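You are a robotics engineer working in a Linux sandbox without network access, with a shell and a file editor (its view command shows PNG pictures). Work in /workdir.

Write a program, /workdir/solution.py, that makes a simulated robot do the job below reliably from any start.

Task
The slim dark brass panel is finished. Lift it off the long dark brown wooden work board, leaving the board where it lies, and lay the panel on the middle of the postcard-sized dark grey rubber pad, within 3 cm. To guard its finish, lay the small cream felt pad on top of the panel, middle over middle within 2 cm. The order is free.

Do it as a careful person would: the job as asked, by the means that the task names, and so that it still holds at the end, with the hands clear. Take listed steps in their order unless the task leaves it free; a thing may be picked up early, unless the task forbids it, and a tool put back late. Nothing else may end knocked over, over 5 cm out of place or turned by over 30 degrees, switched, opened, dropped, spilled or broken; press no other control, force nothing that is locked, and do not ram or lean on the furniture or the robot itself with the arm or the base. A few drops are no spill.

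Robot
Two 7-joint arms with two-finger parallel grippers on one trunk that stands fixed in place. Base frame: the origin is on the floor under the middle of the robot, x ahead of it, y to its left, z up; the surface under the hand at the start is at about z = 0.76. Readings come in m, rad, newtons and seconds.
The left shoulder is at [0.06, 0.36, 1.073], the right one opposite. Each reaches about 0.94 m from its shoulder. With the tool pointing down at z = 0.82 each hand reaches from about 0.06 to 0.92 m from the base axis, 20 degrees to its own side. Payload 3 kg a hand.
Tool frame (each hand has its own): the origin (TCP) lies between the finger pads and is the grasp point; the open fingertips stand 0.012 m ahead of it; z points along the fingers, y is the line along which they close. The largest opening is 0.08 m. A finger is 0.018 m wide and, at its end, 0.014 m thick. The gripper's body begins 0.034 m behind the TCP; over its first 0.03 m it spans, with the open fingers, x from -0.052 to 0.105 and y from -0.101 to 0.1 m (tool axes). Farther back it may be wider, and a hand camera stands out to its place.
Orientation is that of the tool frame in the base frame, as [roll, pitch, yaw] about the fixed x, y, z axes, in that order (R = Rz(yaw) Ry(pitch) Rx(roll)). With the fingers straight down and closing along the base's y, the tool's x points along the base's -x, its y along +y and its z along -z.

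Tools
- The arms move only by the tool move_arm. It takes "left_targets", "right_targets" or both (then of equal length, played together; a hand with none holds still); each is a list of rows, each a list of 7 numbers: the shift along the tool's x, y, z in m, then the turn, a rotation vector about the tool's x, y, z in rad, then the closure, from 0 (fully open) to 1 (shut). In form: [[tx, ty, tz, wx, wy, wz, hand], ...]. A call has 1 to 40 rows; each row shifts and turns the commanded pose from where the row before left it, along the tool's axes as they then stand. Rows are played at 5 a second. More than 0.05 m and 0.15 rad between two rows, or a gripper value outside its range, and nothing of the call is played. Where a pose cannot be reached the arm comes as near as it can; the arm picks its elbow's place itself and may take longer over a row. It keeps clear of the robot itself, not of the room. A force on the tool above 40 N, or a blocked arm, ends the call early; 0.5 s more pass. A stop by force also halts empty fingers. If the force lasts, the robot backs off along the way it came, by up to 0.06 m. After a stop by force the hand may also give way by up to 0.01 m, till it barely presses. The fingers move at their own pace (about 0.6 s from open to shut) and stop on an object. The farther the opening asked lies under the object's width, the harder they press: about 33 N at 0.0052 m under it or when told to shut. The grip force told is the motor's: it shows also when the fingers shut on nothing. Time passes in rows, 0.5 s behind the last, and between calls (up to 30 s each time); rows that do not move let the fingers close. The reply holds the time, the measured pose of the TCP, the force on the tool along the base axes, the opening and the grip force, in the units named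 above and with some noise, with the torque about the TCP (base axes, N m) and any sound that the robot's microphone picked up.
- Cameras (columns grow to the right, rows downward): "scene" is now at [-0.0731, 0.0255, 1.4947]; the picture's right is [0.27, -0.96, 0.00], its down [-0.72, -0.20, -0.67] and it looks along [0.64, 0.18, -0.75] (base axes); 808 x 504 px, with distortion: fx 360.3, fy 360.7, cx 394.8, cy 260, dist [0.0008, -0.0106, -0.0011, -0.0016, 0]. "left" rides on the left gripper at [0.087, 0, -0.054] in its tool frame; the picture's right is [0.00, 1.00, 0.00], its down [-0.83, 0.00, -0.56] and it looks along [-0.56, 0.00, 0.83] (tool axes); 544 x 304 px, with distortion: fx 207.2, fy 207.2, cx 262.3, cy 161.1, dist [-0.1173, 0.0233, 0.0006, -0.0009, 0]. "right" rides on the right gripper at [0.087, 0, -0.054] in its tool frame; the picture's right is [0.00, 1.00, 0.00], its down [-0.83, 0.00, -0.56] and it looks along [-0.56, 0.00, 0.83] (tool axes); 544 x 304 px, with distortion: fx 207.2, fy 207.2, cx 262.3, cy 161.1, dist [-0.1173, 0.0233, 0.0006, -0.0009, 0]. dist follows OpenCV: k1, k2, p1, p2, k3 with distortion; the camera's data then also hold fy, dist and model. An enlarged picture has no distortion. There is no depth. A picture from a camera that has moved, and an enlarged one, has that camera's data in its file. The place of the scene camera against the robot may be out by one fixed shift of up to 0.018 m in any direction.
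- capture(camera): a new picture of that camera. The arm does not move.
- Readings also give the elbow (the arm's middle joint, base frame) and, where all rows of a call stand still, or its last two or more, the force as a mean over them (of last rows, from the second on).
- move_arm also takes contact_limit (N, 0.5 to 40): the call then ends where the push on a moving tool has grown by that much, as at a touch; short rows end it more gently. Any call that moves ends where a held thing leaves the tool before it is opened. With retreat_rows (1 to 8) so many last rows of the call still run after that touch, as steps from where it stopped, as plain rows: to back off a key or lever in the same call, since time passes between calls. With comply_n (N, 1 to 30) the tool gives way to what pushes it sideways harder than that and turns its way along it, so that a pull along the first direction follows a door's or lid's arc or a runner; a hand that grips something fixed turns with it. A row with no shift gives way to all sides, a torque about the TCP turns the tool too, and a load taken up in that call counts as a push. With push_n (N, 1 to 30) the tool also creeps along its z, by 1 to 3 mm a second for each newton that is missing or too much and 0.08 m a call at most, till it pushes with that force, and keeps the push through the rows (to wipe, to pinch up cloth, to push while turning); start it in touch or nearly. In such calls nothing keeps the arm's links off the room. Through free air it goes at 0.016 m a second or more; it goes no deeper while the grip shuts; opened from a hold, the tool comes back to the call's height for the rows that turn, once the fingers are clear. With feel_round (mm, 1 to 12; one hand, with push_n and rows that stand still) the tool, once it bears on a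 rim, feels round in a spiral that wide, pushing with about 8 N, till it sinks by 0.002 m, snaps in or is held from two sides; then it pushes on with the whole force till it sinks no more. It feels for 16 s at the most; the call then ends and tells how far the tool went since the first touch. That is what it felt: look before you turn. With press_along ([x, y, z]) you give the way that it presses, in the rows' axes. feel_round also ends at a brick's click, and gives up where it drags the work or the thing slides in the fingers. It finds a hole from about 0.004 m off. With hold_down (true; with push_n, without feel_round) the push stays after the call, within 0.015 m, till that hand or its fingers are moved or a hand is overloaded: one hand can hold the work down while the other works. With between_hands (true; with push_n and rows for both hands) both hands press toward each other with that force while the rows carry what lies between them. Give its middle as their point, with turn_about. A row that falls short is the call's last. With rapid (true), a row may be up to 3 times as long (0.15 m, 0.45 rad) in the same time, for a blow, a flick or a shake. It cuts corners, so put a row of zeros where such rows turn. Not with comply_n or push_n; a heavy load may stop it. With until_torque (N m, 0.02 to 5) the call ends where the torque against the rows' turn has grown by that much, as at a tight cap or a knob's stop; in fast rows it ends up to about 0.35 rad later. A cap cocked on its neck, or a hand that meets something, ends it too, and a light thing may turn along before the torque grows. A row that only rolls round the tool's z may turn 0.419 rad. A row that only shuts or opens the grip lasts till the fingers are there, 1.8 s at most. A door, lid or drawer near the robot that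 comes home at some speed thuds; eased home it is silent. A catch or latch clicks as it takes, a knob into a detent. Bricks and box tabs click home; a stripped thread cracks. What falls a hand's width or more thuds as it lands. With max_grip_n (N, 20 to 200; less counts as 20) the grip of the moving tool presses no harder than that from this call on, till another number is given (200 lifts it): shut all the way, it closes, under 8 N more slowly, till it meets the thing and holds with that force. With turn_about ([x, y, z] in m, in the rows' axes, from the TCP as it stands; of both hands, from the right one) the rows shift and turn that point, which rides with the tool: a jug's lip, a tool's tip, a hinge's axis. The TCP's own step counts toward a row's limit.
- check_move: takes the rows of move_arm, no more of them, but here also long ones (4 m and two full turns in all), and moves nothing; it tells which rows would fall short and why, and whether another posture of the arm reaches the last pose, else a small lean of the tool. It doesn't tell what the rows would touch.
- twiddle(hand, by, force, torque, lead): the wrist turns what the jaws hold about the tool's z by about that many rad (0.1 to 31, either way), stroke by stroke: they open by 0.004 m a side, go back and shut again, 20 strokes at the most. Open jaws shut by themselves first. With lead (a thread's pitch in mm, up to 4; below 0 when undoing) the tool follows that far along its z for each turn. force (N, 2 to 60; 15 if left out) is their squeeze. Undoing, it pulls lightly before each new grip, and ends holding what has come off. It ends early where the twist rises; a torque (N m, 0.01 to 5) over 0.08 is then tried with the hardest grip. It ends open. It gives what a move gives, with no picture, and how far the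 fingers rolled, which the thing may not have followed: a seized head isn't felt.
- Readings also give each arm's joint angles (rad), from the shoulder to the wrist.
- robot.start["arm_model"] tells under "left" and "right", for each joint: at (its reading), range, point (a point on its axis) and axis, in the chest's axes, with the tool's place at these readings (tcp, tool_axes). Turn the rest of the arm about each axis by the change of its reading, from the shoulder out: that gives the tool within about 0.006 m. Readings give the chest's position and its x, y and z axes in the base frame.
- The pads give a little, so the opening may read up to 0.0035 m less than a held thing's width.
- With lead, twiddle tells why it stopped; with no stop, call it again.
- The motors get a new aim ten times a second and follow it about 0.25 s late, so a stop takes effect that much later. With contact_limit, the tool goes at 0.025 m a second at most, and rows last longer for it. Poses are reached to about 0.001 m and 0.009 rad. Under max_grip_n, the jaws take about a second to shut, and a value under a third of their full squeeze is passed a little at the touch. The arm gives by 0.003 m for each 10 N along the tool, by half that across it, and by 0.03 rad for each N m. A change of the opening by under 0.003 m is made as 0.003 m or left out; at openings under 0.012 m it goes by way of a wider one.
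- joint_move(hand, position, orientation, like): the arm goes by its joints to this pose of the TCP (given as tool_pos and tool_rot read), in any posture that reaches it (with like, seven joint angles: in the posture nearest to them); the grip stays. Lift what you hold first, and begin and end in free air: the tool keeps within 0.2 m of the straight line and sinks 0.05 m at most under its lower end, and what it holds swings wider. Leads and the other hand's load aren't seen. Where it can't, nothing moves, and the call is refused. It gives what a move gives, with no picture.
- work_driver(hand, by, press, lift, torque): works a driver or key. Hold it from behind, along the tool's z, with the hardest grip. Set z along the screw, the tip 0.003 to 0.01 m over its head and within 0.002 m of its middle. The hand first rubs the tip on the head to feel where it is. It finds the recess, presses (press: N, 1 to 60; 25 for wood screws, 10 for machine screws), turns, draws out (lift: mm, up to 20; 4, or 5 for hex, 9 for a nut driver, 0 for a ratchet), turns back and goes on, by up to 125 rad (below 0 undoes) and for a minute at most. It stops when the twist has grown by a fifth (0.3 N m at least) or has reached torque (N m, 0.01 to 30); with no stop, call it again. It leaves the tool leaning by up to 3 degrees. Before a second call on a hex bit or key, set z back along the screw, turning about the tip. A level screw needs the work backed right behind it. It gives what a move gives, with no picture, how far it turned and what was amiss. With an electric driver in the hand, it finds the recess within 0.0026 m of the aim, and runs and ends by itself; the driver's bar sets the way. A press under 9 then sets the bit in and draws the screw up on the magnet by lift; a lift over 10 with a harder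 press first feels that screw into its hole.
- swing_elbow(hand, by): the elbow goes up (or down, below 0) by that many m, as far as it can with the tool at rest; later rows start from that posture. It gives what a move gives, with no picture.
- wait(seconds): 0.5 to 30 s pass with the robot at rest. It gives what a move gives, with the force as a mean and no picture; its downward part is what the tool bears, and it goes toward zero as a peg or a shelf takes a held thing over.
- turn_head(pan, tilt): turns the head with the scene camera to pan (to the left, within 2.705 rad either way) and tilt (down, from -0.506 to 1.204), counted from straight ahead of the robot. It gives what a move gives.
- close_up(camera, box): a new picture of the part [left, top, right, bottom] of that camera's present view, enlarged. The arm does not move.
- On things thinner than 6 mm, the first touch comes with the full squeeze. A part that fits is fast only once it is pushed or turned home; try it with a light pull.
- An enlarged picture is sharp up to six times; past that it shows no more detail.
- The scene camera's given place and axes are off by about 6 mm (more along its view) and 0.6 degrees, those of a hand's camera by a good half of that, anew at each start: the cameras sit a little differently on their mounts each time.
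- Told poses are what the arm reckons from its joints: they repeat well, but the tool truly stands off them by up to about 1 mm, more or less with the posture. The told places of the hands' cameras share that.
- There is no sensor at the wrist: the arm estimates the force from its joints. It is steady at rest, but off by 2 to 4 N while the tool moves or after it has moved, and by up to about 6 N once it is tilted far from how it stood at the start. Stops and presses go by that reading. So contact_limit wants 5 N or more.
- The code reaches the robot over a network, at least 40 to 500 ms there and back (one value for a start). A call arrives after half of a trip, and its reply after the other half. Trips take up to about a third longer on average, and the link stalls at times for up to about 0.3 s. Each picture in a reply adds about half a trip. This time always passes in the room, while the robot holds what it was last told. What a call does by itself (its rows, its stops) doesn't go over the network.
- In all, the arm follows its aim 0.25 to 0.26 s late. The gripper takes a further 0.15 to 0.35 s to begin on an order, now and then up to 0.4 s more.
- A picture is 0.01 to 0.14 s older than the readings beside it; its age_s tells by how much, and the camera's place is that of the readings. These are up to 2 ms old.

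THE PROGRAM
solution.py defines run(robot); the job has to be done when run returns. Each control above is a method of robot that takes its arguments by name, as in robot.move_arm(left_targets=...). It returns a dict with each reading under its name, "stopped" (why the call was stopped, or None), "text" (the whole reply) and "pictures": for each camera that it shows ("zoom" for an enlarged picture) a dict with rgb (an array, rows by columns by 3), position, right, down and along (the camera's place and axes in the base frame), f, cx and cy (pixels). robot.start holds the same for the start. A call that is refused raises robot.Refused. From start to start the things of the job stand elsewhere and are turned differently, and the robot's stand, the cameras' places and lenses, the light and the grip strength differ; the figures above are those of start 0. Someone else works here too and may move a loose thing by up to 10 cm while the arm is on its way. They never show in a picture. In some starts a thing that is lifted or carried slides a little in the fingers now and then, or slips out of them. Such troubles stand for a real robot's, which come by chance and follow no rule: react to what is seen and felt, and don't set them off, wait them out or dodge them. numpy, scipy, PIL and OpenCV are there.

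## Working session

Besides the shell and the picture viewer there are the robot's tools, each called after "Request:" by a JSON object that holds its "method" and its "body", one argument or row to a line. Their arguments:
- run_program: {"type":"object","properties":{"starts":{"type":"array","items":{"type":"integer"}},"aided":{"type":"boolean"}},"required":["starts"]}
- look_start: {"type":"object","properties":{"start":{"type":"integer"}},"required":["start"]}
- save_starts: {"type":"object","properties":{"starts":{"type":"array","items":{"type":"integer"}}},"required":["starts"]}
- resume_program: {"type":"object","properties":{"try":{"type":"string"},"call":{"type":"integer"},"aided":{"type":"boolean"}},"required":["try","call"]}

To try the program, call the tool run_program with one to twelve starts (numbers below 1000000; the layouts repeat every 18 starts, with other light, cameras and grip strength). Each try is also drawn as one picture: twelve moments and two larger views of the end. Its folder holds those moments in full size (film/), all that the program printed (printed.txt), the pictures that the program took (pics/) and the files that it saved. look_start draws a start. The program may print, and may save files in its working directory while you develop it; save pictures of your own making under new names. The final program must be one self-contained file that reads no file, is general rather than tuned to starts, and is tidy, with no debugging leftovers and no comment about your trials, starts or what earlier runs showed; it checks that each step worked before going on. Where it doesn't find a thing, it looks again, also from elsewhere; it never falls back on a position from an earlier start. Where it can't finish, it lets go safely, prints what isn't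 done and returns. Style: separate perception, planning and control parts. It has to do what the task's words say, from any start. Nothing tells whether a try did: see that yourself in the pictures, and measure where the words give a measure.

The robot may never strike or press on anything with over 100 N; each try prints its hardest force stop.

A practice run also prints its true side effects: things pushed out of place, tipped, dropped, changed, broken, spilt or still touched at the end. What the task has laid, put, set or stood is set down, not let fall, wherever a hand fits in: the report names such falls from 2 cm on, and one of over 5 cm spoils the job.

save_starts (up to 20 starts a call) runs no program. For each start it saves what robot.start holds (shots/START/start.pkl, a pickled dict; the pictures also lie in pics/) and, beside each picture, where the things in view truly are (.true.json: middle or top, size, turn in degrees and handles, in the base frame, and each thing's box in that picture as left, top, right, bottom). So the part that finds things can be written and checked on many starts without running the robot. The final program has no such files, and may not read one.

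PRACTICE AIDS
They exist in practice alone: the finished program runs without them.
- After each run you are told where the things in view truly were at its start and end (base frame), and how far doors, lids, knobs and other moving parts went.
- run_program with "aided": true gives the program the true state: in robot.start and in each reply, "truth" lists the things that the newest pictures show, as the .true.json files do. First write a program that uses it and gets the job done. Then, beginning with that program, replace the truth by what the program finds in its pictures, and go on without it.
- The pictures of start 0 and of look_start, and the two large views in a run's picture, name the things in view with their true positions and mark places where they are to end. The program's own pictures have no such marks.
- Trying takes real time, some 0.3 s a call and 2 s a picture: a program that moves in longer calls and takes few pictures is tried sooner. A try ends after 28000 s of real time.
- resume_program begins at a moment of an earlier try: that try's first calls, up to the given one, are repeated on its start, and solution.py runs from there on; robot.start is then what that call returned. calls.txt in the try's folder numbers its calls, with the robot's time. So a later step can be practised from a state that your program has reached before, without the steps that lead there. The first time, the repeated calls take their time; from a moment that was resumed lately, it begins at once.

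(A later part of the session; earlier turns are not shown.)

```bash
cd /workdir; python3 - <<'E'
import glob,cv2,numpy as np,os
tiles=[]
for d in sorted(glob.glob('runs/015_start*')+glob.glob('runs/016_start*')):
    p=sorted(f for f in glob.glob(d+'/pics/*.png') if 'left' in f or 'right' in f)[-1]
    im=cv2.imread(p); im=cv2.resize(im,(400,224))
    cv2.putText(im,d.split('start')[1],(5,18),cv2.FONT_HERSHEY_SIMPLEX,0.6,(0,255,255),2)
    tiles.append(im)
while len(tiles)%4: tiles.append(np.zeros_like(tiles[0]))
cv2.imwrite('my/ends_a.png',np.vstack([np.hstack(tiles[i:i+4]) for i in range(0,len(tiles),4)]))
E
```

```text
(no output)
```

View /workdir/my/ends_a.png

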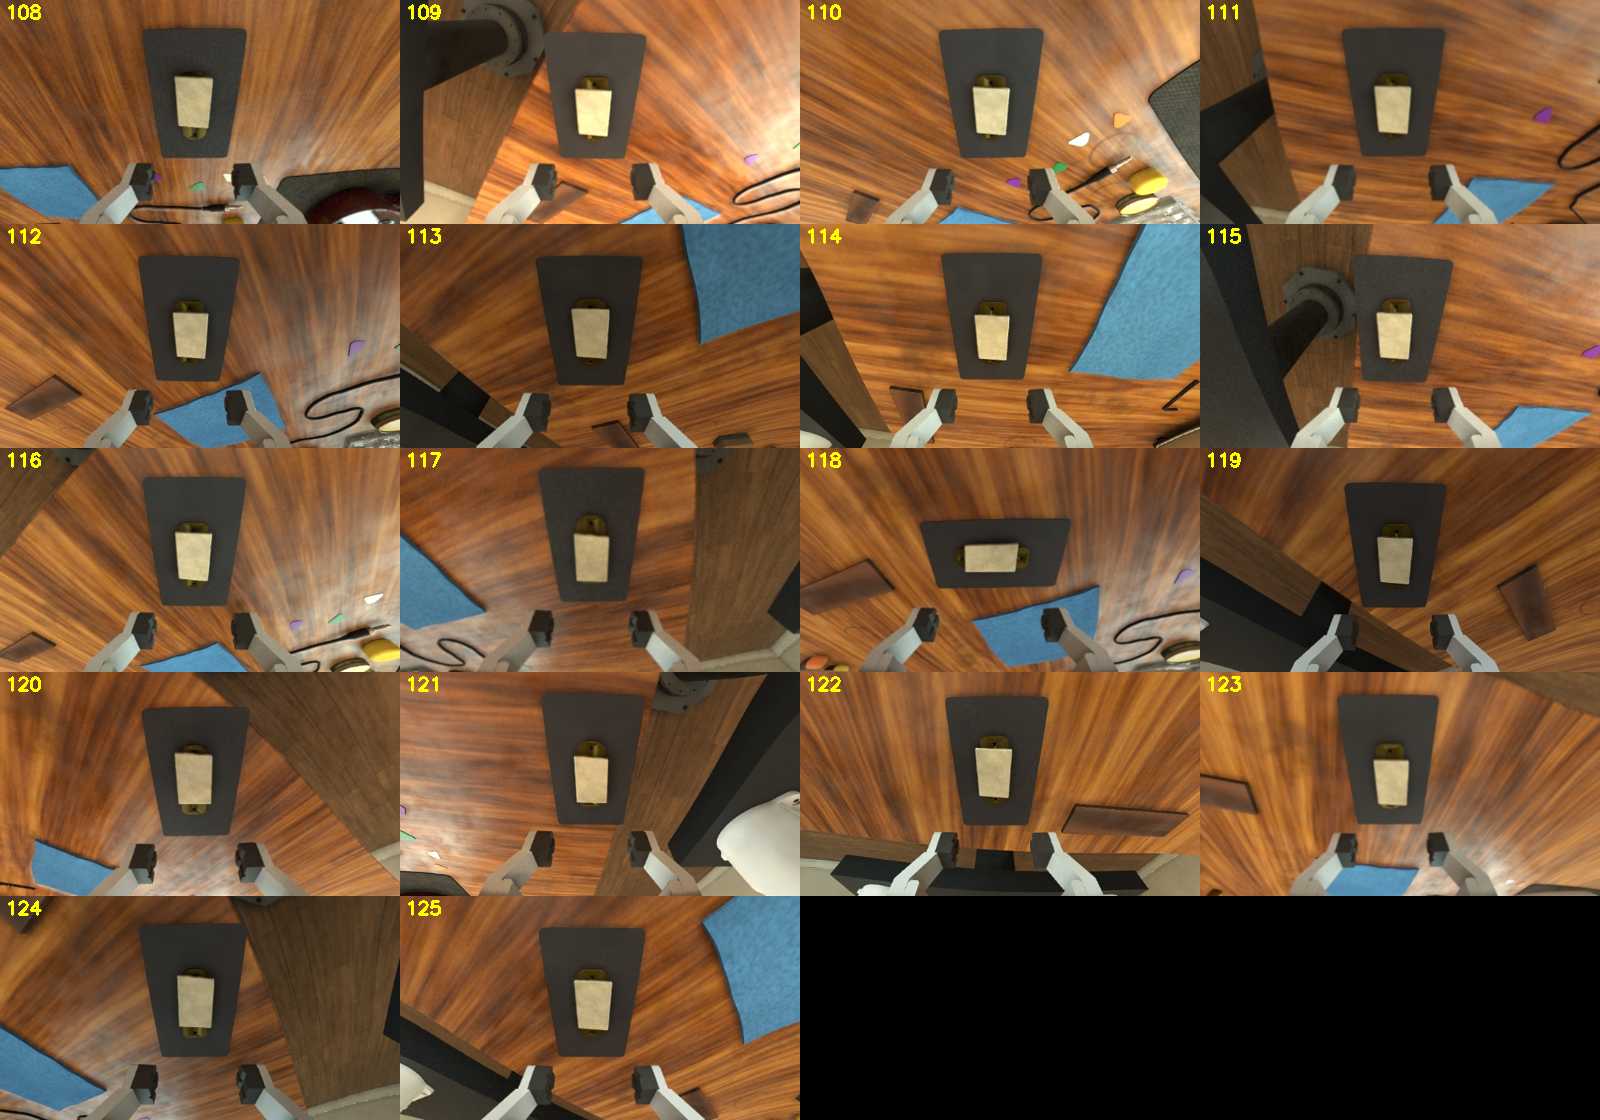

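```bash
cd /workdir; python3 - <<'E'
import glob,cv2,numpy as np,os
tiles=[]
for n in (35,38,40,43,45,49,51,54,56):
    p=f'runs/016_start121/pics/{n:03d}_left.png'
    im=cv2.imread(p)
    cv2.putText(im,str(n),(5,18),cv2.FONT_HERSHEY_SIMPLEX,0.6,(0,255,255),2)
    tiles.append(im)
cv2.imwrite('my/s121.png',np.vstack([np.hstack(tiles[i:i+3]) for i in range(0,len(tiles),3)]))
E
```

```text
(no output)
```

View /workdir/my/s121.png

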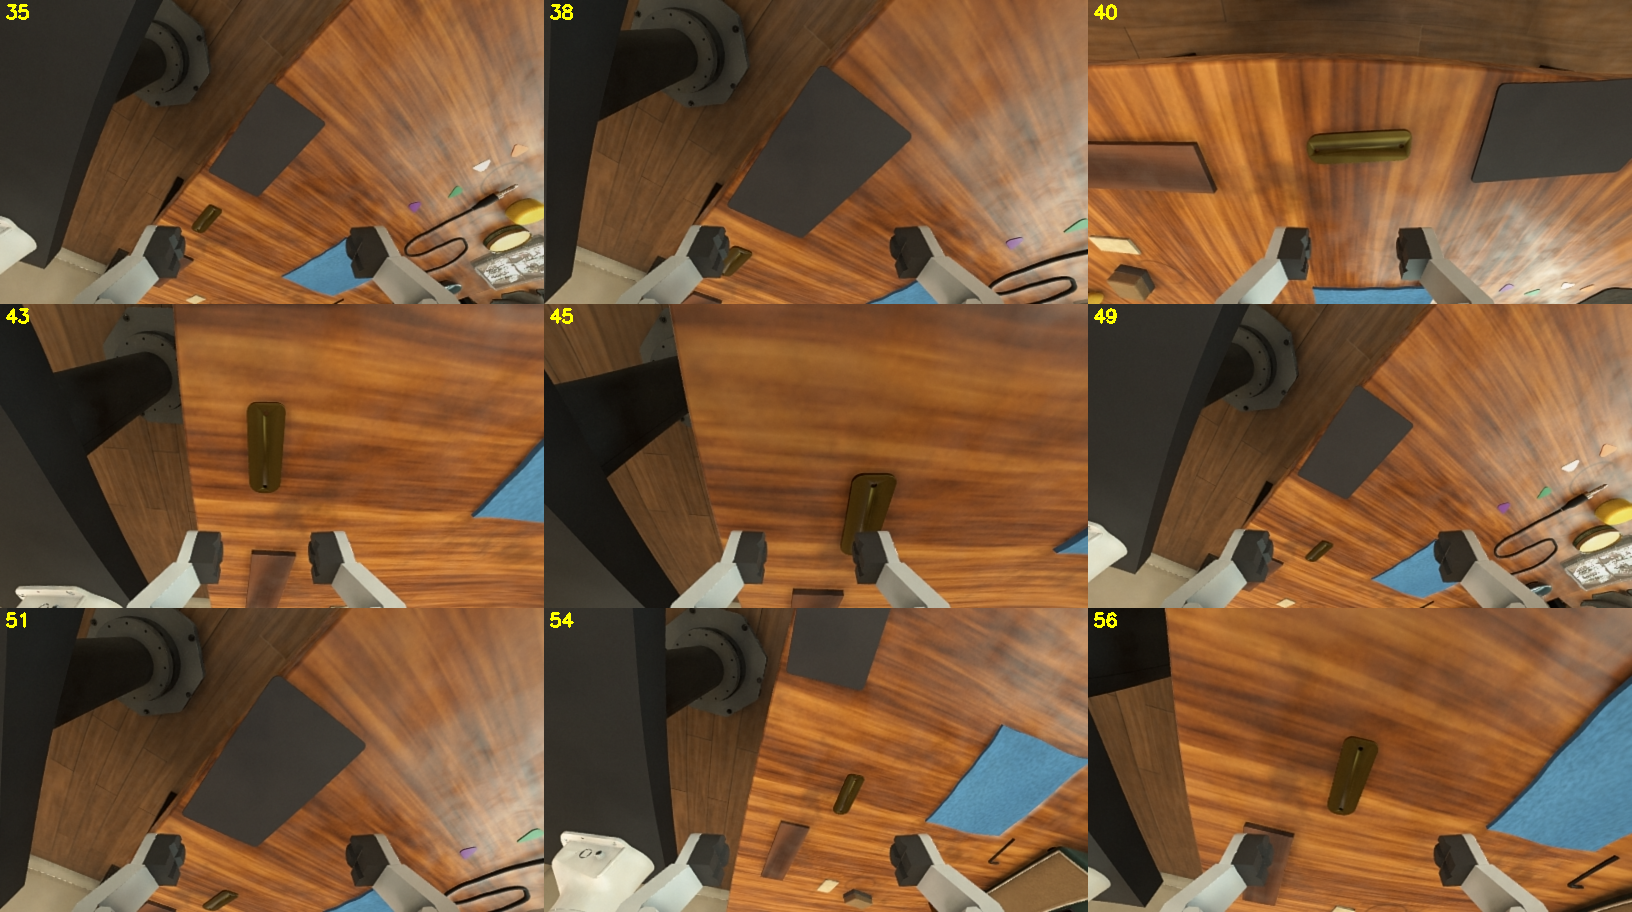

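Request:
{"method": "run_program", "body": {
  "starts": [4001,15002,26007,37010,48011,59012,70015,81018,92021,103024,114027,125030]
}}

```text
start 4001: the program ran to its end; ended at 187 s after 92 calls; force stops 0; side effects: none; picture: runs/017_start4001/film.png
truly, at the start (base frame, m): brass control plate middle [0.58, -0.139, 0.768], turned -90.0 degrees; parts pad middle [0.642, 0.141, 0.761], turned 64.0 degrees; felt pad middle [0.505, 0.127, 0.762], turned -90.0 degrees; rosewood blank middle [0.58, -0.139, 0.763], turned -90.0 degrees; guitar pick middle [0.781, 0.408, 0.761], turned 60.0 degrees; sanding block middle [0.82, -0.269, 0.773], turned -20.0 degrees; guitar pick middle [0.81, 0.478, 0.761], turned 10.0 degrees; buffing cloth middle [0.853, 0.178, 0.763], its own corners [[0.746, 0.274, 0.763], [0.754, 0.077, 0.763], [0.953, 0.085, 0.763], [0.945, 0.282, 0.763]], 100% lying open; guitar pick middle [0.783, 0.534, 0.761], turned -40.0 degrees; cross screwdriver middle [0.8, -0.46, 0.775], turned -82.0 degrees; flat screwdriver middle [0.855, -0.46, 0.775], turned -86.0 degrees; guitar pick middle [0.798, 0.591, 0.761], turned -90.0 degrees; guitar jack plug middle [0.88, 0.528, 0.767], turned 177.0 degrees
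truly, at the end (base frame, m): brass control plate middle [0.644, 0.143, 0.764], turned -115.0 degrees; parts pad middle [0.642, 0.141, 0.761], turned 64.0 degrees; felt pad middle [0.648, 0.148, 0.767], turned -111.0 degrees; buffing cloth middle [0.853, 0.178, 0.763], its own corners [[0.746, 0.274, 0.763], [0.754, 0.077, 0.763], [0.953, 0.085, 0.763], [0.945, 0.282, 0.763]], 100% lying open; rosewood blank middle [0.579, -0.139, 0.763], turned -90.0 degrees; guitar pick middle [0.781, 0.408, 0.761], turned 60.0 degrees; guitar pick middle [0.81, 0.478, 0.761], turned 10.0 degrees; hex key middle [1.03, 0.04, 0.762], turned -80.0 degrees
Looking again: the thing has slipped out of the fingers.
Done: the panel lies on the middle of the rubber pad.
Done: the felt pad lies on the middle of the panel.

start 15002: the program ran to its end; ended at 152 s after 71 calls; force stops 0; side effects: none; picture: runs/017_start15002/film.png
truly, at the start (base frame, m): brass control plate middle [0.58, -0.191, 0.768], turned -90.0 degrees; parts pad middle [0.574, 0.279, 0.761], turned 149.0 degrees; felt pad middle [0.696, -0.246, 0.762], turned -90.0 degrees; rosewood blank middle [0.58, -0.191, 0.763], turned -90.0 degrees; guitar pick middle [0.781, 0.358, 0.761], turned 60.0 degrees; buffing cloth middle [0.853, 0.128, 0.763], its own corners [[0.746, 0.224, 0.763], [0.754, 0.027, 0.763], [0.953, 0.035, 0.763], [0.945, 0.232, 0.763]], 100% lying open; sanding block middle [0.82, -0.321, 0.773], turned -20.0 degrees; guitar pick middle [0.809, 0.428, 0.761], turned 10.0 degrees; cross screwdriver middle [0.8, -0.51, 0.775], turned -82.0 degrees; guitar pick middle [0.783, 0.484, 0.761], turned -40.0 degrees; flat screwdriver middle [0.855, -0.51, 0.775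], turned -86.0 degrees; guitar jack plug middle [0.88, 0.478, 0.767], turned 177.0 degrees; guitar pick middle [0.798, 0.541, 0.761], turned -90.0 degrees
truly, at the end (base frame, m): brass control plate middle [0.574, 0.278, 0.764], turned -32.0 degrees; parts pad middle [0.574, 0.279, 0.761], turned 149.0 degrees; felt pad middle [0.576, 0.279, 0.767], turned -27.0 degrees; guitar pick middle [0.781, 0.358, 0.761], turned 60.0 degrees; guitar pick middle [0.809, 0.428, 0.761], turned 10.0 degrees; guitar pick middle [0.783, 0.484, 0.761], turned -40.0 degrees; buffing cloth middle [0.853, 0.128, 0.763], its own corners [[0.746, 0.224, 0.763], [0.754, 0.027, 0.763], [0.953, 0.035, 0.763], [0.945, 0.232, 0.763]], 100% lying open; guitar pick middle [0.798, 0.541, 0.761], turned -90.0 degrees; guitar jack plug middle [0.88, 0.478, 0.767], turned 177.0 degrees
Done: the panel lies on the middle of the rubber pad.
Done: the felt pad lies on the middle of the panel.

start 26007: the program ran to its end; ended at 86 s after 53 calls; force stops 1, the hardest at 40 N; side effects: none; picture: runs/017_start26007/film.png
truly, at the start (base frame, m): brass control plate middle [0.583, -0.1, 0.768], turned -90.0 degrees; parts pad middle [0.509, 0.173, 0.761], turned 13.0 degrees; felt pad middle [0.653, 0.026, 0.762], turned -90.0 degrees; rosewood blank middle [0.583, -0.1, 0.763], turned -90.0 degrees; buffing cloth middle [0.803, 0.178, 0.763], its own corners [[0.696, 0.274, 0.763], [0.704, 0.077, 0.763], [0.903, 0.085, 0.763], [0.895, 0.282, 0.763]], 100% lying open; sanding block middle [0.823, -0.23, 0.773], turned -20.0 degrees; guitar pick middle [0.731, 0.408, 0.761], turned 60.0 degrees; cross screwdriver middle [0.75, -0.46, 0.775], turned -82.0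 degrees; flat screwdriver middle [0.805, -0.46, 0.775], turned -86.0 degrees; guitar pick middle [0.76, 0.478, 0.761], turned 10.0 degrees; guitar lead middle [0.996, 0.286, 0.812]; guitar pick middle [0.733, 0.534, 0.761], turned -40.0 degrees; brass slide middle [0.98, -0.23, 0.79], turned -90.0 degrees; guitar jack plug middle [0.83, 0.528, 0.767], turned 177.0 degrees; pliers middle [0.888, -0.48, 0.768], turned 85.0 degrees; hex key middle [0.98, 0.04, 0.762], turned -80.0 degrees
truly, at the end (base frame, m): brass control plate middle [0.511, 0.174, 0.764], turned 13.0 degrees; parts pad middle [0.509, 0.173, 0.761], turned 13.0 degrees; felt pad middle [0.513, 0.176, 0.767], turned 17.0 degrees; rosewood blank middle [0.583, -0.1, 0.763], turned -90.0 degrees; buffing cloth middle [0.803, 0.178, 0.763], its own corners [[0.696, 0.274, 0.763], [0.704, 0.077, 0.763], [0.903, 0.085, 0.763], [0.895, 0.282, 0.763]], 100% lying open; guitar pick middle [0.731, 0.408, 0.761], turned 60.0 degrees; guitar pick middle [0.76, 0.478, 0.761], turned 10.0 degrees
Done: the panel lies on the middle of the rubber pad.
Done: the felt pad lies on the middle of the panel.

start 37010: the program ran to its end; ended at 105 s after 55 calls; force stops 0; side effects: none; picture: runs/017_start37010/film.png
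truly, at the start (base frame, m): brass control plate middle [0.58, 0.079, 0.768], turned -90.0 degrees; parts pad middle [0.661, 0.502, 0.761], turned 128.0 degrees; felt pad middle [0.455, 0.176, 0.762], turned -90.0 degrees; rosewood blank middle [0.58, 0.079, 0.763], turned -90.0 degrees; sanding block middle [0.82, -0.051, 0.773], turned -20.0 degrees; guitar pick middle [0.781, 0.408, 0.761], turned 60.0 degrees; buffing cloth middle [0.853, 0.178, 0.763], its own corners [[0.746, 0.274, 0.763], [0.754, 0.077, 0.763], [0.953, 0.085, 0.763], [0.945, 0.282, 0.763]], 100% lying open
truly, at the end (base frame, m): brass control plate middle [0.66, 0.502, 0.764], turned -52.0 degrees; parts pad middle [0.661, 0.502, 0.761], turned 128.0 degrees; felt pad middle [0.659, 0.504, 0.767], turned -48.0 degrees; guitar pick middle [0.783, 0.534, 0.761], turned -40.0 degrees; guitar pick middle [0.781, 0.408, 0.761], turned 60.0 degrees; guitar pick middle [0.81, 0.478, 0.761], turned 10.0 degrees; guitar pick middle [0.798, 0.591, 0.761], turned -90.0 degrees; guitar jack plug middle [0.88, 0.528, 0.767], turned 177.0 degrees; foam wax applicator middle [0.97, 0.56, 0.773]; guitar bass knob middle [0.917, 0.77, 0.819], turned to 300.0 degrees (shut 0.0, open 300.0); buffing cloth middle [0.853, 0.178, 0.763], its own corners [[0.746, 0.274, 0.763], [0.754, 0.077, 0.763], [0.953, 0.085, 0.763], [0.945, 0.282, 0.763]], 100% lying open; guitar tone knob middle [0.966, 0.774, 0.823], turned to 300.0 degrees (shut 0.0, open 300.0)
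truly, parts that move: guitar bass knob turns from 0 (shut) to 300 (open) degrees: 300 at the start, 300 to 300 on the way, 300 at the end; guitar tone knob turns from 0 (shut) to 300 (open) degrees: 300 at the start, 300 to 300 on the way, 300 at the end; guitar volume knob turns from 0 (shut) to 300 (open) degrees: 300 at the start, 300 to 300 on the way, 300 at the end
Done: the panel lies on the middle of the rubber pad.
Done: the felt pad lies on the middle of the panel.

start 48011: the program ran to its end; ended at 100 s after 53 calls; force stops 0; side effects: none; picture: runs/017_start48011/film.png
truly, at the start (base frame, m): brass control plate middle [0.58, -0.139, 0.768], turned -90.0 degrees; parts pad middle [0.642, 0.141, 0.761], turned 64.0 degrees; felt pad middle [0.505, 0.128, 0.762], turned -90.0 degrees; rosewood blank middle [0.58, -0.139, 0.763], turned -90.0 degrees; sanding block middle [0.82, -0.269, 0.773], turned -20.0 degrees; cross screwdriver middle [0.8, -0.46, 0.775], turned -82.0 degrees; flat screwdriver middle [0.855, -0.46, 0.775], turned -86.0 degrees; guitar pick middle [0.781, 0.408, 0.761], turned 60.0 degrees; buffing cloth middle [0.853, 0.178, 0.763], its own corners [[0.746, 0.275, 0.763], [0.754, 0.078, 0.763], [0.953, 0.085, 0.763], [0.945, 0.282, 0.763]], 100% lying open; guitar pick middle [0.809, 0.478, 0.761], turned 10.0 degrees; pliers middle [0.938, -0.48, 0.768], turned 85.0 degrees
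truly, at the end (base frame, m): brass control plate middle [0.639, 0.138, 0.764], turned -117.0 degrees; parts pad middle [0.642, 0.141, 0.761], turned 64.0 degrees; felt pad middle [0.636, 0.137, 0.767], turned -114.0 degrees; buffing cloth middle [0.853, 0.178, 0.763], its own corners [[0.746, 0.275, 0.763], [0.754, 0.078, 0.763], [0.953, 0.085, 0.763], [0.945, 0.282, 0.763]], 100% lying open; rosewood blank middle [0.579, -0.139, 0.763], turned -90.0 degrees; guitar pick middle [0.781, 0.408, 0.761], turned 60.0 degrees; guitar pick middle [0.809, 0.478, 0.761], turned 10.0 degrees; hex key middle [1.03, 0.04, 0.762], turned -80.0 degrees
Done: the panel lies on the middle of the rubber pad.
Done: the felt pad lies on the middle of the panel.

start 59012: the program ran to its end; ended at 240 s after 112 calls; force stops 0; side effects: none; picture: runs/017_start59012/film.png
truly, at the start (base frame, m): brass control plate middle [0.58, -0.191, 0.768], turned -90.0 degrees; parts pad middle [0.574, 0.279, 0.761], turned 149.0 degrees; felt pad middle [0.697, -0.245, 0.762], turned -90.0 degrees; rosewood blank middle [0.58, -0.191, 0.763], turned -90.0 degrees; buffing cloth middle [0.853, 0.128, 0.763], its own corners [[0.746, 0.225, 0.763], [0.754, 0.028, 0.763], [0.953, 0.035, 0.763], [0.945, 0.232, 0.763]], 100% lying open; guitar pick middle [0.781, 0.358, 0.761], turned 60.0 degrees; cross screwdriver middle [0.8, -0.51, 0.775], turned -82.0 degrees; sanding block middle [0.82, -0.321, 0.773], turned -20.0 degrees; guitar pick middle [0.809, 0.428, 0.761], turned 10.0 degrees; guitar pick middle [0.783, 0.484, 0.761], turned -40.0 degrees; flat screwdriver middle [0.855, -0.51, 0.775], turned -86.0 degrees
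truly, at the end (base frame, m): brass control plate middle [0.573, 0.282, 0.764], turned -31.0 degrees; parts pad middle [0.574, 0.28, 0.761], turned 149.0 degrees; felt pad middle [0.571, 0.286, 0.767], turned -23.0 degrees; guitar pick middle [0.781, 0.358, 0.761], turned 60.0 degrees; guitar pick middle [0.809, 0.428, 0.761], turned 10.0 degrees; guitar pick middle [0.783, 0.484, 0.761], turned -40.0 degrees; buffing cloth middle [0.853, 0.128, 0.763], its own corners [[0.746, 0.225, 0.763], [0.754, 0.028, 0.763], [0.953, 0.035, 0.763], [0.945, 0.232, 0.763]], 100% lying open; guitar pick middle [0.798, 0.541, 0.761], turned -90.0 degrees; guitar jack plug middle [0.88, 0.478, 0.767], turned 177.0 degrees
Looking again: the thing has slipped out of the fingers.
Looking again: the thing has slipped out of the fingers.
Done: the panel lies on the middle of the rubber pad.
Done: the felt pad lies on the middle of the panel.

start 70015: the program ran to its end; ended at 173 s after 95 calls; force stops 0; side effects: none; picture: runs/017_start70015/film.png
truly, at the start (base frame, m): brass control plate middle [0.43, -0.15, 0.768], turned -90.0 degrees; parts pad middle [0.387, 0.269, 0.761], turned -84.0 degrees; felt pad middle [0.571, -0.252, 0.762], turned -90.0 degrees; sanding block middle [0.67, -0.28, 0.773], turned -20.0 degrees; buffing cloth middle [0.753, 0.128, 0.763], its own corners [[0.646, 0.224, 0.763], [0.654, 0.028, 0.763], [0.853, 0.035, 0.763], [0.845, 0.232, 0.763]], 100% lying open; rosewood blank middle [0.43, -0.15, 0.763], turned -90.0 degrees; cross screwdriver middle [0.7, -0.51, 0.775], turned -82.0 degrees; guitar pick middle [0.681, 0.358, 0.761], turned 60.0 degrees; flat screwdriver middle [0.755, -0.51, 0.775], turned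 -86.0 degrees; guitar pick middle [0.709, 0.428, 0.761], turned 10.0 degrees
truly, at the end (base frame, m): brass control plate middle [0.386, 0.271, 0.764], turned -83.0 degrees; parts pad middle [0.387, 0.269, 0.761], turned -84.0 degrees; felt pad middle [0.385, 0.281, 0.767], turned -79.0 degrees; guitar pick middle [0.681, 0.358, 0.761], turned 60.0 degrees; guitar pick middle [0.709, 0.428, 0.761], turned 10.0 degrees; guitar pick middle [0.683, 0.484, 0.761], turned -40.0 degrees; buffing cloth middle [0.753, 0.128, 0.763], its own corners [[0.646, 0.224, 0.763], [0.654, 0.028, 0.763], [0.853, 0.035, 0.763], [0.845, 0.232, 0.763]], 100% lying open
Looking again: the thing has slipped out of the fingers.
Looking again: the thing has slipped out of the fingers.
Done: the panel lies on the middle of the rubber pad.
Done: the felt pad lies on the middle of the panel.

start 81018: the program ran to its end; ended at 91 s after 51 calls; force stops 0; side effects: none; picture: runs/017_start81018/film.png
truly, at the start (base frame, m): brass control plate middle [0.58, -0.022, 0.768], turned -90.0 degrees; parts pad middle [0.654, 0.433, 0.761], turned 177.0 degrees; felt pad middle [0.627, 0.13, 0.762], turned -90.0 degrees; rosewood blank middle [0.58, -0.022, 0.763], turned -90.0 degrees; sanding block middle [0.82, -0.152, 0.773], turned -20.0 degrees; guitar pick middle [0.781, 0.358, 0.761], turned 60.0 degrees; guitar pick middle [0.809, 0.428, 0.761], turned 10.0 degrees; guitar pick middle [0.783, 0.484, 0.761], turned -40.0 degrees; buffing cloth middle [0.853, 0.128, 0.763], its own corners [[0.746, 0.224, 0.763], [0.754, 0.027, 0.763], [0.953, 0.035, 0.763], [0.945, 0.232, 0.763]], 100% lying open; guitar pick middle [0.798, 0.541, 0.761], turned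 -90.0 degrees
truly, at the end (base frame, m): brass control plate middle [0.658, 0.435, 0.764], turned -2.0 degrees; parts pad middle [0.654, 0.434, 0.761], turned 178.0 degrees; felt pad middle [0.659, 0.437, 0.767], turned 3.0 degrees; guitar pick middle [0.783, 0.484, 0.761], turned -40.0 degrees; guitar pick middle [0.781, 0.358, 0.761], turned 60.0 degrees; guitar pick middle [0.809, 0.428, 0.761], turned 10.0 degrees; guitar pick middle [0.798, 0.541, 0.761], turned -90.0 degrees; guitar jack plug middle [0.88, 0.478, 0.767], turned 177.0 degrees; foam wax applicator middle [0.97, 0.51, 0.773]; guitar bass knob middle [0.917, 0.72, 0.819], turned to 300.0 degrees (shut 0.0, open 300.0); buffing cloth middle [0.853, 0.128, 0.763], its own corners [[0.746, 0.224, 0.763], [0.754, 0.027, 0.763], [0.953, 0.035, 0.763], [0.945, 0.232, 0.763]], 100% lying open
truly, parts that move: guitar bass knob turns from 0 (shut) to 300 (open) degrees: 300 at the start, 300 to 300 on the way, 300 at the end; guitar tone knob turns from 0 (shut) to 300 (open) degrees: 300 at the start, 300 to 300 on the way, 300 at the end; guitar volume knob turns from 0 (shut) to 300 (open) degrees: 300 at the start, 300 to 300 on the way, 300 at the end
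Done: the panel lies on the middle of the rubber pad.
Done: the felt pad lies on the middle of the panel.

start 92021: the program ran to its end; ended at 99 s after 53 calls; force stops 0; side effects: none; picture: runs/017_start92021/film.png
truly, at the start (base frame, m): brass control plate middle [0.58, -0.139, 0.768], turned -90.0 degrees; parts pad middle [0.642, 0.141, 0.761], turned 64.0 degrees; felt pad middle [0.505, 0.127, 0.762], turned -90.0 degrees; rosewood blank middle [0.58, -0.139, 0.763], turned -90.0 degrees; sanding block middle [0.82, -0.269, 0.773], turned -20.0 degrees; guitar pick middle [0.781, 0.408, 0.761], turned 60.0 degrees; buffing cloth middle [0.853, 0.178, 0.763], its own corners [[0.746, 0.274, 0.763], [0.754, 0.077, 0.763], [0.953, 0.085, 0.763], [0.945, 0.282, 0.763]], 100% lying open; cross screwdriver middle [0.8, -0.46, 0.775], turned -82.0 degrees; guitar pick middle [0.81, 0.478, 0.761], turned 10.0 degrees; guitar pick middle [0.783, 0.534, 0.761], turned -40.0 degrees; flat screwdriver middle [0.855, -0.46, 0.775], turned -86.0 degrees
truly, at the end (base frame, m): brass control plate middle [0.639, 0.137, 0.764], turned -116.0 degrees; parts pad middle [0.642, 0.141, 0.761], turned 64.0 degrees; felt pad middle [0.638, 0.133, 0.767], turned -111.0 degrees; buffing cloth middle [0.853, 0.178, 0.763], its own corners [[0.746, 0.274, 0.763], [0.754, 0.077, 0.763], [0.953, 0.085, 0.763], [0.945, 0.282, 0.763]], 100% lying open; rosewood blank middle [0.58, -0.139, 0.763], turned -90.0 degrees; guitar pick middle [0.781, 0.408, 0.761], turned 60.0 degrees; guitar pick middle [0.81, 0.478, 0.761], turned 10.0 degrees; hex key middle [1.03, 0.04, 0.762], turned -80.0 degrees
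Done: the panel lies on the middle of the rubber pad.
Done: the felt pad lies on the middle of the panel.

start 103024: the program ran to its end; ended at 115 s after 72 calls; force stops 0; side effects: none; picture: runs/017_start103024/film.png
truly, at the start (base frame, m): brass control plate middle [0.58, -0.1, 0.768], turned -90.0 degrees; parts pad middle [0.608, 0.151, 0.761], turned 72.0 degrees; felt pad middle [0.52, 0.114, 0.762], turned -90.0 degrees; rosewood blank middle [0.58, -0.1, 0.763], turned -90.0 degrees; guitar pick middle [0.731, 0.408, 0.761], turned 60.0 degrees; buffing cloth middle [0.803, 0.178, 0.763], its own corners [[0.696, 0.274, 0.763], [0.704, 0.077, 0.763], [0.903, 0.085, 0.763], [0.895, 0.282, 0.763]], 100% lying open; sanding block middle [0.82, -0.23, 0.773], turned -20.0 degrees; guitar pick middle [0.76, 0.478, 0.761], turned 10.0 degrees; cross screwdriver middle [0.75, -0.46, 0.775], turned -82.0 degrees
truly, at the end (base frame, m): brass control plate middle [0.609, 0.151, 0.764], turned -108.0 degrees; parts pad middle [0.607, 0.151, 0.761], turned 72.0 degrees; felt pad middle [0.608, 0.152, 0.767], turned -103.0 degrees; buffing cloth middle [0.803, 0.178, 0.763], its own corners [[0.696, 0.274, 0.763], [0.704, 0.077, 0.763], [0.903, 0.085, 0.763], [0.895, 0.282, 0.763]], 100% lying open; rosewood blank middle [0.582, -0.1, 0.763], turned -90.0 degrees; guitar pick middle [0.731, 0.408, 0.761], turned 60.0 degrees; guitar pick middle [0.76, 0.478, 0.761], turned 10.0 degrees; hex key middle [0.98, 0.04, 0.762], turned -80.0 degrees; guitar lead middle [0.996, 0.286, 0.812]
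Looking again: the thing has slipped out of the fingers.
Done: the panel lies on the middle of the rubber pad.
Done: the felt pad lies on the middle of the panel.

start 114027: the program ran to its end; ended at 152 s after 91 calls; force stops 0; side effects: none; picture: runs/017_start114027/film.png
truly, at the start (base frame, m): brass control plate middle [0.583, -0.1, 0.768], turned -90.0 degrees; parts pad middle [0.509, 0.173, 0.761], turned 13.0 degrees; felt pad middle [0.653, 0.026, 0.762], turned -90.0 degrees; rosewood blank middle [0.583, -0.1, 0.763], turned -90.0 degrees; sanding block middle [0.823, -0.23, 0.773], turned -20.0 degrees; cross screwdriver middle [0.75, -0.46, 0.775], turned -82.0 degrees; guitar pick middle [0.731, 0.408, 0.761], turned 60.0 degrees; buffing cloth middle [0.803, 0.178, 0.763], its own corners [[0.696, 0.274, 0.763], [0.704, 0.077, 0.763], [0.903, 0.085, 0.763], [0.895, 0.282, 0.763]], 100% lying open; flat screwdriver middle [0.805, -0.46, 0.775], turned -86.0 degrees; guitar pick middle [0.76, 0.478, 0.761], turned 10.0 degrees; guitar pick middle [0.733, 0.534, 0.761], turned -40.0 degrees
truly, at the end (base frame, m): brass control plate middle [0.511, 0.175, 0.764], turned 13.0 degrees; parts pad middle [0.509, 0.173, 0.761], turned 13.0 degrees; felt pad middle [0.508, 0.176, 0.767], turned 18.0 degrees; rosewood blank middle [0.584, -0.1, 0.763], turned -90.0 degrees; buffing cloth middle [0.803, 0.178, 0.763], its own corners [[0.696, 0.274, 0.763], [0.704, 0.077, 0.763], [0.903, 0.085, 0.763], [0.895, 0.282, 0.763]], 100% lying open; guitar pick middle [0.731, 0.408, 0.761], turned 60.0 degrees; guitar pick middle [0.76, 0.478, 0.761], turned 10.0 degrees
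Looking again: the thing has slipped out of the fingers.
Looking again: the thing has slipped out of the fingers.
Done: the panel lies on the middle of the rubber pad.
Done: the felt pad lies on the middle of the panel.

start 125030: the program ran to its end; ended at 96 s after 51 calls; force stops 0; side effects: none; picture: runs/017_start125030/film.png
truly, at the start (base frame, m): brass control plate middle [0.58, 0.079, 0.768], turned -90.0 degrees; parts pad middle [0.661, 0.502, 0.761], turned 128.0 degrees; felt pad middle [0.455, 0.176, 0.762], turned -90.0 degrees; rosewood blank middle [0.58, 0.079, 0.763], turned -90.0 degrees; sanding block middle [0.82, -0.051, 0.773], turned -20.0 degrees; buffing cloth middle [0.853, 0.178, 0.763], its own corners [[0.746, 0.274, 0.763], [0.754, 0.077, 0.763], [0.953, 0.085, 0.763], [0.945, 0.282, 0.763]], 100% lying open; guitar pick middle [0.781, 0.408, 0.761], turned 60.0 degrees; guitar pick middle [0.783, 0.534, 0.761], turned -40.0 degrees; guitar pick middle [0.81, 0.478, 0.761], turned 10.0 degrees; hex key middle [1.03, 0.04, 0.762], turned -80.0 degrees
truly, at the end (base frame, m): brass control plate middle [0.663, 0.5, 0.764], turned -52.0 degrees; parts pad middle [0.661, 0.502, 0.761], turned 128.0 degrees; felt pad middle [0.664, 0.499, 0.767], turned -47.0 degrees; guitar pick middle [0.783, 0.534, 0.761], turned -40.0 degrees; guitar pick middle [0.781, 0.408, 0.761], turned 60.0 degrees; guitar pick middle [0.81, 0.478, 0.761], turned 10.0 degrees; guitar pick middle [0.798, 0.591, 0.761], turned -90.0 degrees; guitar jack plug middle [0.88, 0.528, 0.767], turned 177.0 degrees; foam wax applicator middle [0.97, 0.56, 0.773]; guitar bass knob middle [0.917, 0.77, 0.819], turned to 300.0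 degrees (shut 0.0, open 300.0); buffing cloth middle [0.853, 0.178, 0.763], its own corners [[0.746, 0.274, 0.763], [0.754, 0.077, 0.763], [0.953, 0.085, 0.763], [0.945, 0.282, 0.763]], 100% lying open; guitar tone knob middle [0.966, 0.774, 0.823], turned to 300.0 degrees (shut 0.0, open 300.0); wax tin middle [1.065, 0.51, 0.769], turned -90.0 degrees
truly, parts that move: guitar bass knob turns from 0 (shut) to 300 (open) degrees: 300 at the start, 300 to 300 on the way, 300 at the end; guitar tone knob turns from 0 (shut) to 300 (open) degrees: 300 at the start, 300 to 300 on the way, 300 at the end; guitar volume knob turns from 0 (shut) to 300 (open) degrees: 300 at the start, 300 to 300 on the way, 300 at the end
Done: the panel lies on the middle of the rubber pad.
Done: the felt pad lies on the middle of the panel.
```

```bash
cd /workdir; cat runs/017_start26007/calls.txt | tr '\n' ';' ; echo; echo; cat runs/017_start4001/calls.txt | tr '\n' ';'; echo; ls runs/017_start4001/pics | grep png | tr '\n' ' '
python3 - <<'E'
import glob,cv2,numpy as np,os
tiles=[]
for p in sorted(glob.glob('runs/017_start4001/pics/*.png'))[3:]:
    im=cv2.resize(cv2.imread(p),(272,152))
    cv2.putText(im,os.path.basename(p)[:-4],(5,14),cv2.FONT_HERSHEY_SIMPLEX,0.45,(0,255,255),1)
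    tiles.append(im)
while len(tiles)%6: tiles.append(np.zeros_like(tiles[0]))
cv2.imwrite('my/s4001.png',np.vstack([np.hstack(tiles[i:i+6]) for i in range(0,len(tiles),6)]))
E
```

```text
1 3.6 s move_arm;2 6.9 s move_arm;3 8.1 s turn_head;4 8.2 s capture;5 8.3 s close_up;6 8.7 s close_up;7 12.0 s move_arm;8 12.1 s capture;9 14.5 s move_arm;10 14.6 s capture;11 18.3 s move_arm;12 18.4 s capture;13 20.7 s move_arm;14 20.8 s capture;15 24.6 s move_arm;16 24.7 s capture;17 28.4 s move_arm;18 28.5 s capture;19 30.3 s move_arm;20 30.3 s capture;21 31.9 s move_arm;22 36.1 s move_arm;23 36.9 s move_arm;24 38.0 s move_arm;25 39.1 s move_arm;26 40.1 s move_arm;27 41.1 s move_arm;28 44.9 s move_arm;29 44.9 s capture;30 46.1 s move_arm;31 50.0 s move_arm;32 51.3 s move_arm;33 52.9 s move_arm;34 53.0 s capture;35 55.4 s move_arm;36 55.4 s capture;37 58.9 s move_arm;38 58.9 s capture;39 60.5 s move_arm;40 60.6 s capture;41 62.0 s move_arm;42 67.0 s move_arm;43 67.7 s move_arm;44 69.6 s move_arm;45 70.8 s move_arm;46 74.7 s move_arm;47 74.7 s capture;48 75.9 s move_arm;49 80.0 s move_arm;50 81.4 s move_arm;51 83.1 s move_arm;52 83.2 s capture;53 85.5 s move_arm;

1 3.1 s move_arm;2 7.0 s move_arm;3 8.5 s turn_head;4 8.8 s capture;5 9.4 s close_up;6 10.2 s close_up;7 14.4 s move_arm;8 14.8 s capture;9 17.5 s move_arm;10 17.9 s capture;11 23.4 s move_arm;12 27.0 s move_arm;13 27.4 s capture;14 30.1 s move_arm;15 30.4 s capture;16 35.7 s move_arm;17 42.0 s move_arm;18 42.4 s capture;19 46.4 s move_arm;20 46.8 s capture;21 48.8 s move_arm;22 49.2 s capture;23 50.8 s move_arm;24 55.9 s move_arm;25 57.0 s move_arm;26 59.1 s move_arm;27 60.4 s move_arm;28 62.1 s move_arm;29 64.8 s move_arm;30 67.6 s move_arm;31 68.0 s capture;32 70.5 s move_arm;33 70.9 s capture;34 74.5 s move_arm;35 75.0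 s capture;36 78.0 s move_arm;37 78.3 s capture;38 81.7 s move_arm;39 82.0 s capture;40 86.2 s move_arm;41 86.5 s capture;42 88.6 s move_arm;43 88.9 s capture;44 90.5 s move_arm;45 95.7 s move_arm;46 96.8 s move_arm;47 98.9 s move_arm;48 100.2 s move_arm;49 103.4 s move_arm;50 103.7 s capture;51 105.2 s move_arm;52 109.8 s move_arm;53 111.4 s move_arm;54 113.5 s move_arm;55 113.8 s capture;56 118.3 s move_arm;57 118.6 s capture;58 122.7 s move_arm;59 123.0 s capture;60 125.1 s move_arm;61 125.4 s capture;62 127.1 s move_arm;63 132.2 s move_arm;64 133.3 s move_arm;65 135.4 s move_arm;66 136.9 s move_arm;67 139.2 s move_arm;68 139.5 s capture;69 141.2 s move_arm;70 145.6 s move_arm;71 147.1 s move_arm;72 149.2 s move_arm;73 149.5 s capture;74 153.5 s move_arm;75 153.9 s capture;76 158.2 s move_arm;77 158.5 s capture;78 160.6 s move_arm;79 160.9 s capture;80 162.6 s move_arm;81 167.6 s move_arm;82 168.7 s move_arm;83 170.8 s move_arm;84 172.0 s move_arm;85 173.4 s move_arm;86 173.8 s capture;87 175.5 s move_arm;88 180.0 s move_arm;89 181.6 s move_arm;90 183.3 s move_arm;91 183.6 s capture;92 186.3 s move_arm;
000_left.png 000_right.png 000_scene.png 005_scene.png 006_zoom.png 007_zoom.png 010_left.png 012_left.png 016_right.png 019_right.png 024_left.png 026_left.png 029_left.png 041_left.png 043_left.png 046_left.png 048_left.png 051_left.png 053_left.png 056_left.png 065_left.png 071_left.png 074_left.png 076_left.png 079_left.png 087_left.png 094_left.png 096_left.png 099_left.png 101_left.png 109_left.png 115_left.png 
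```

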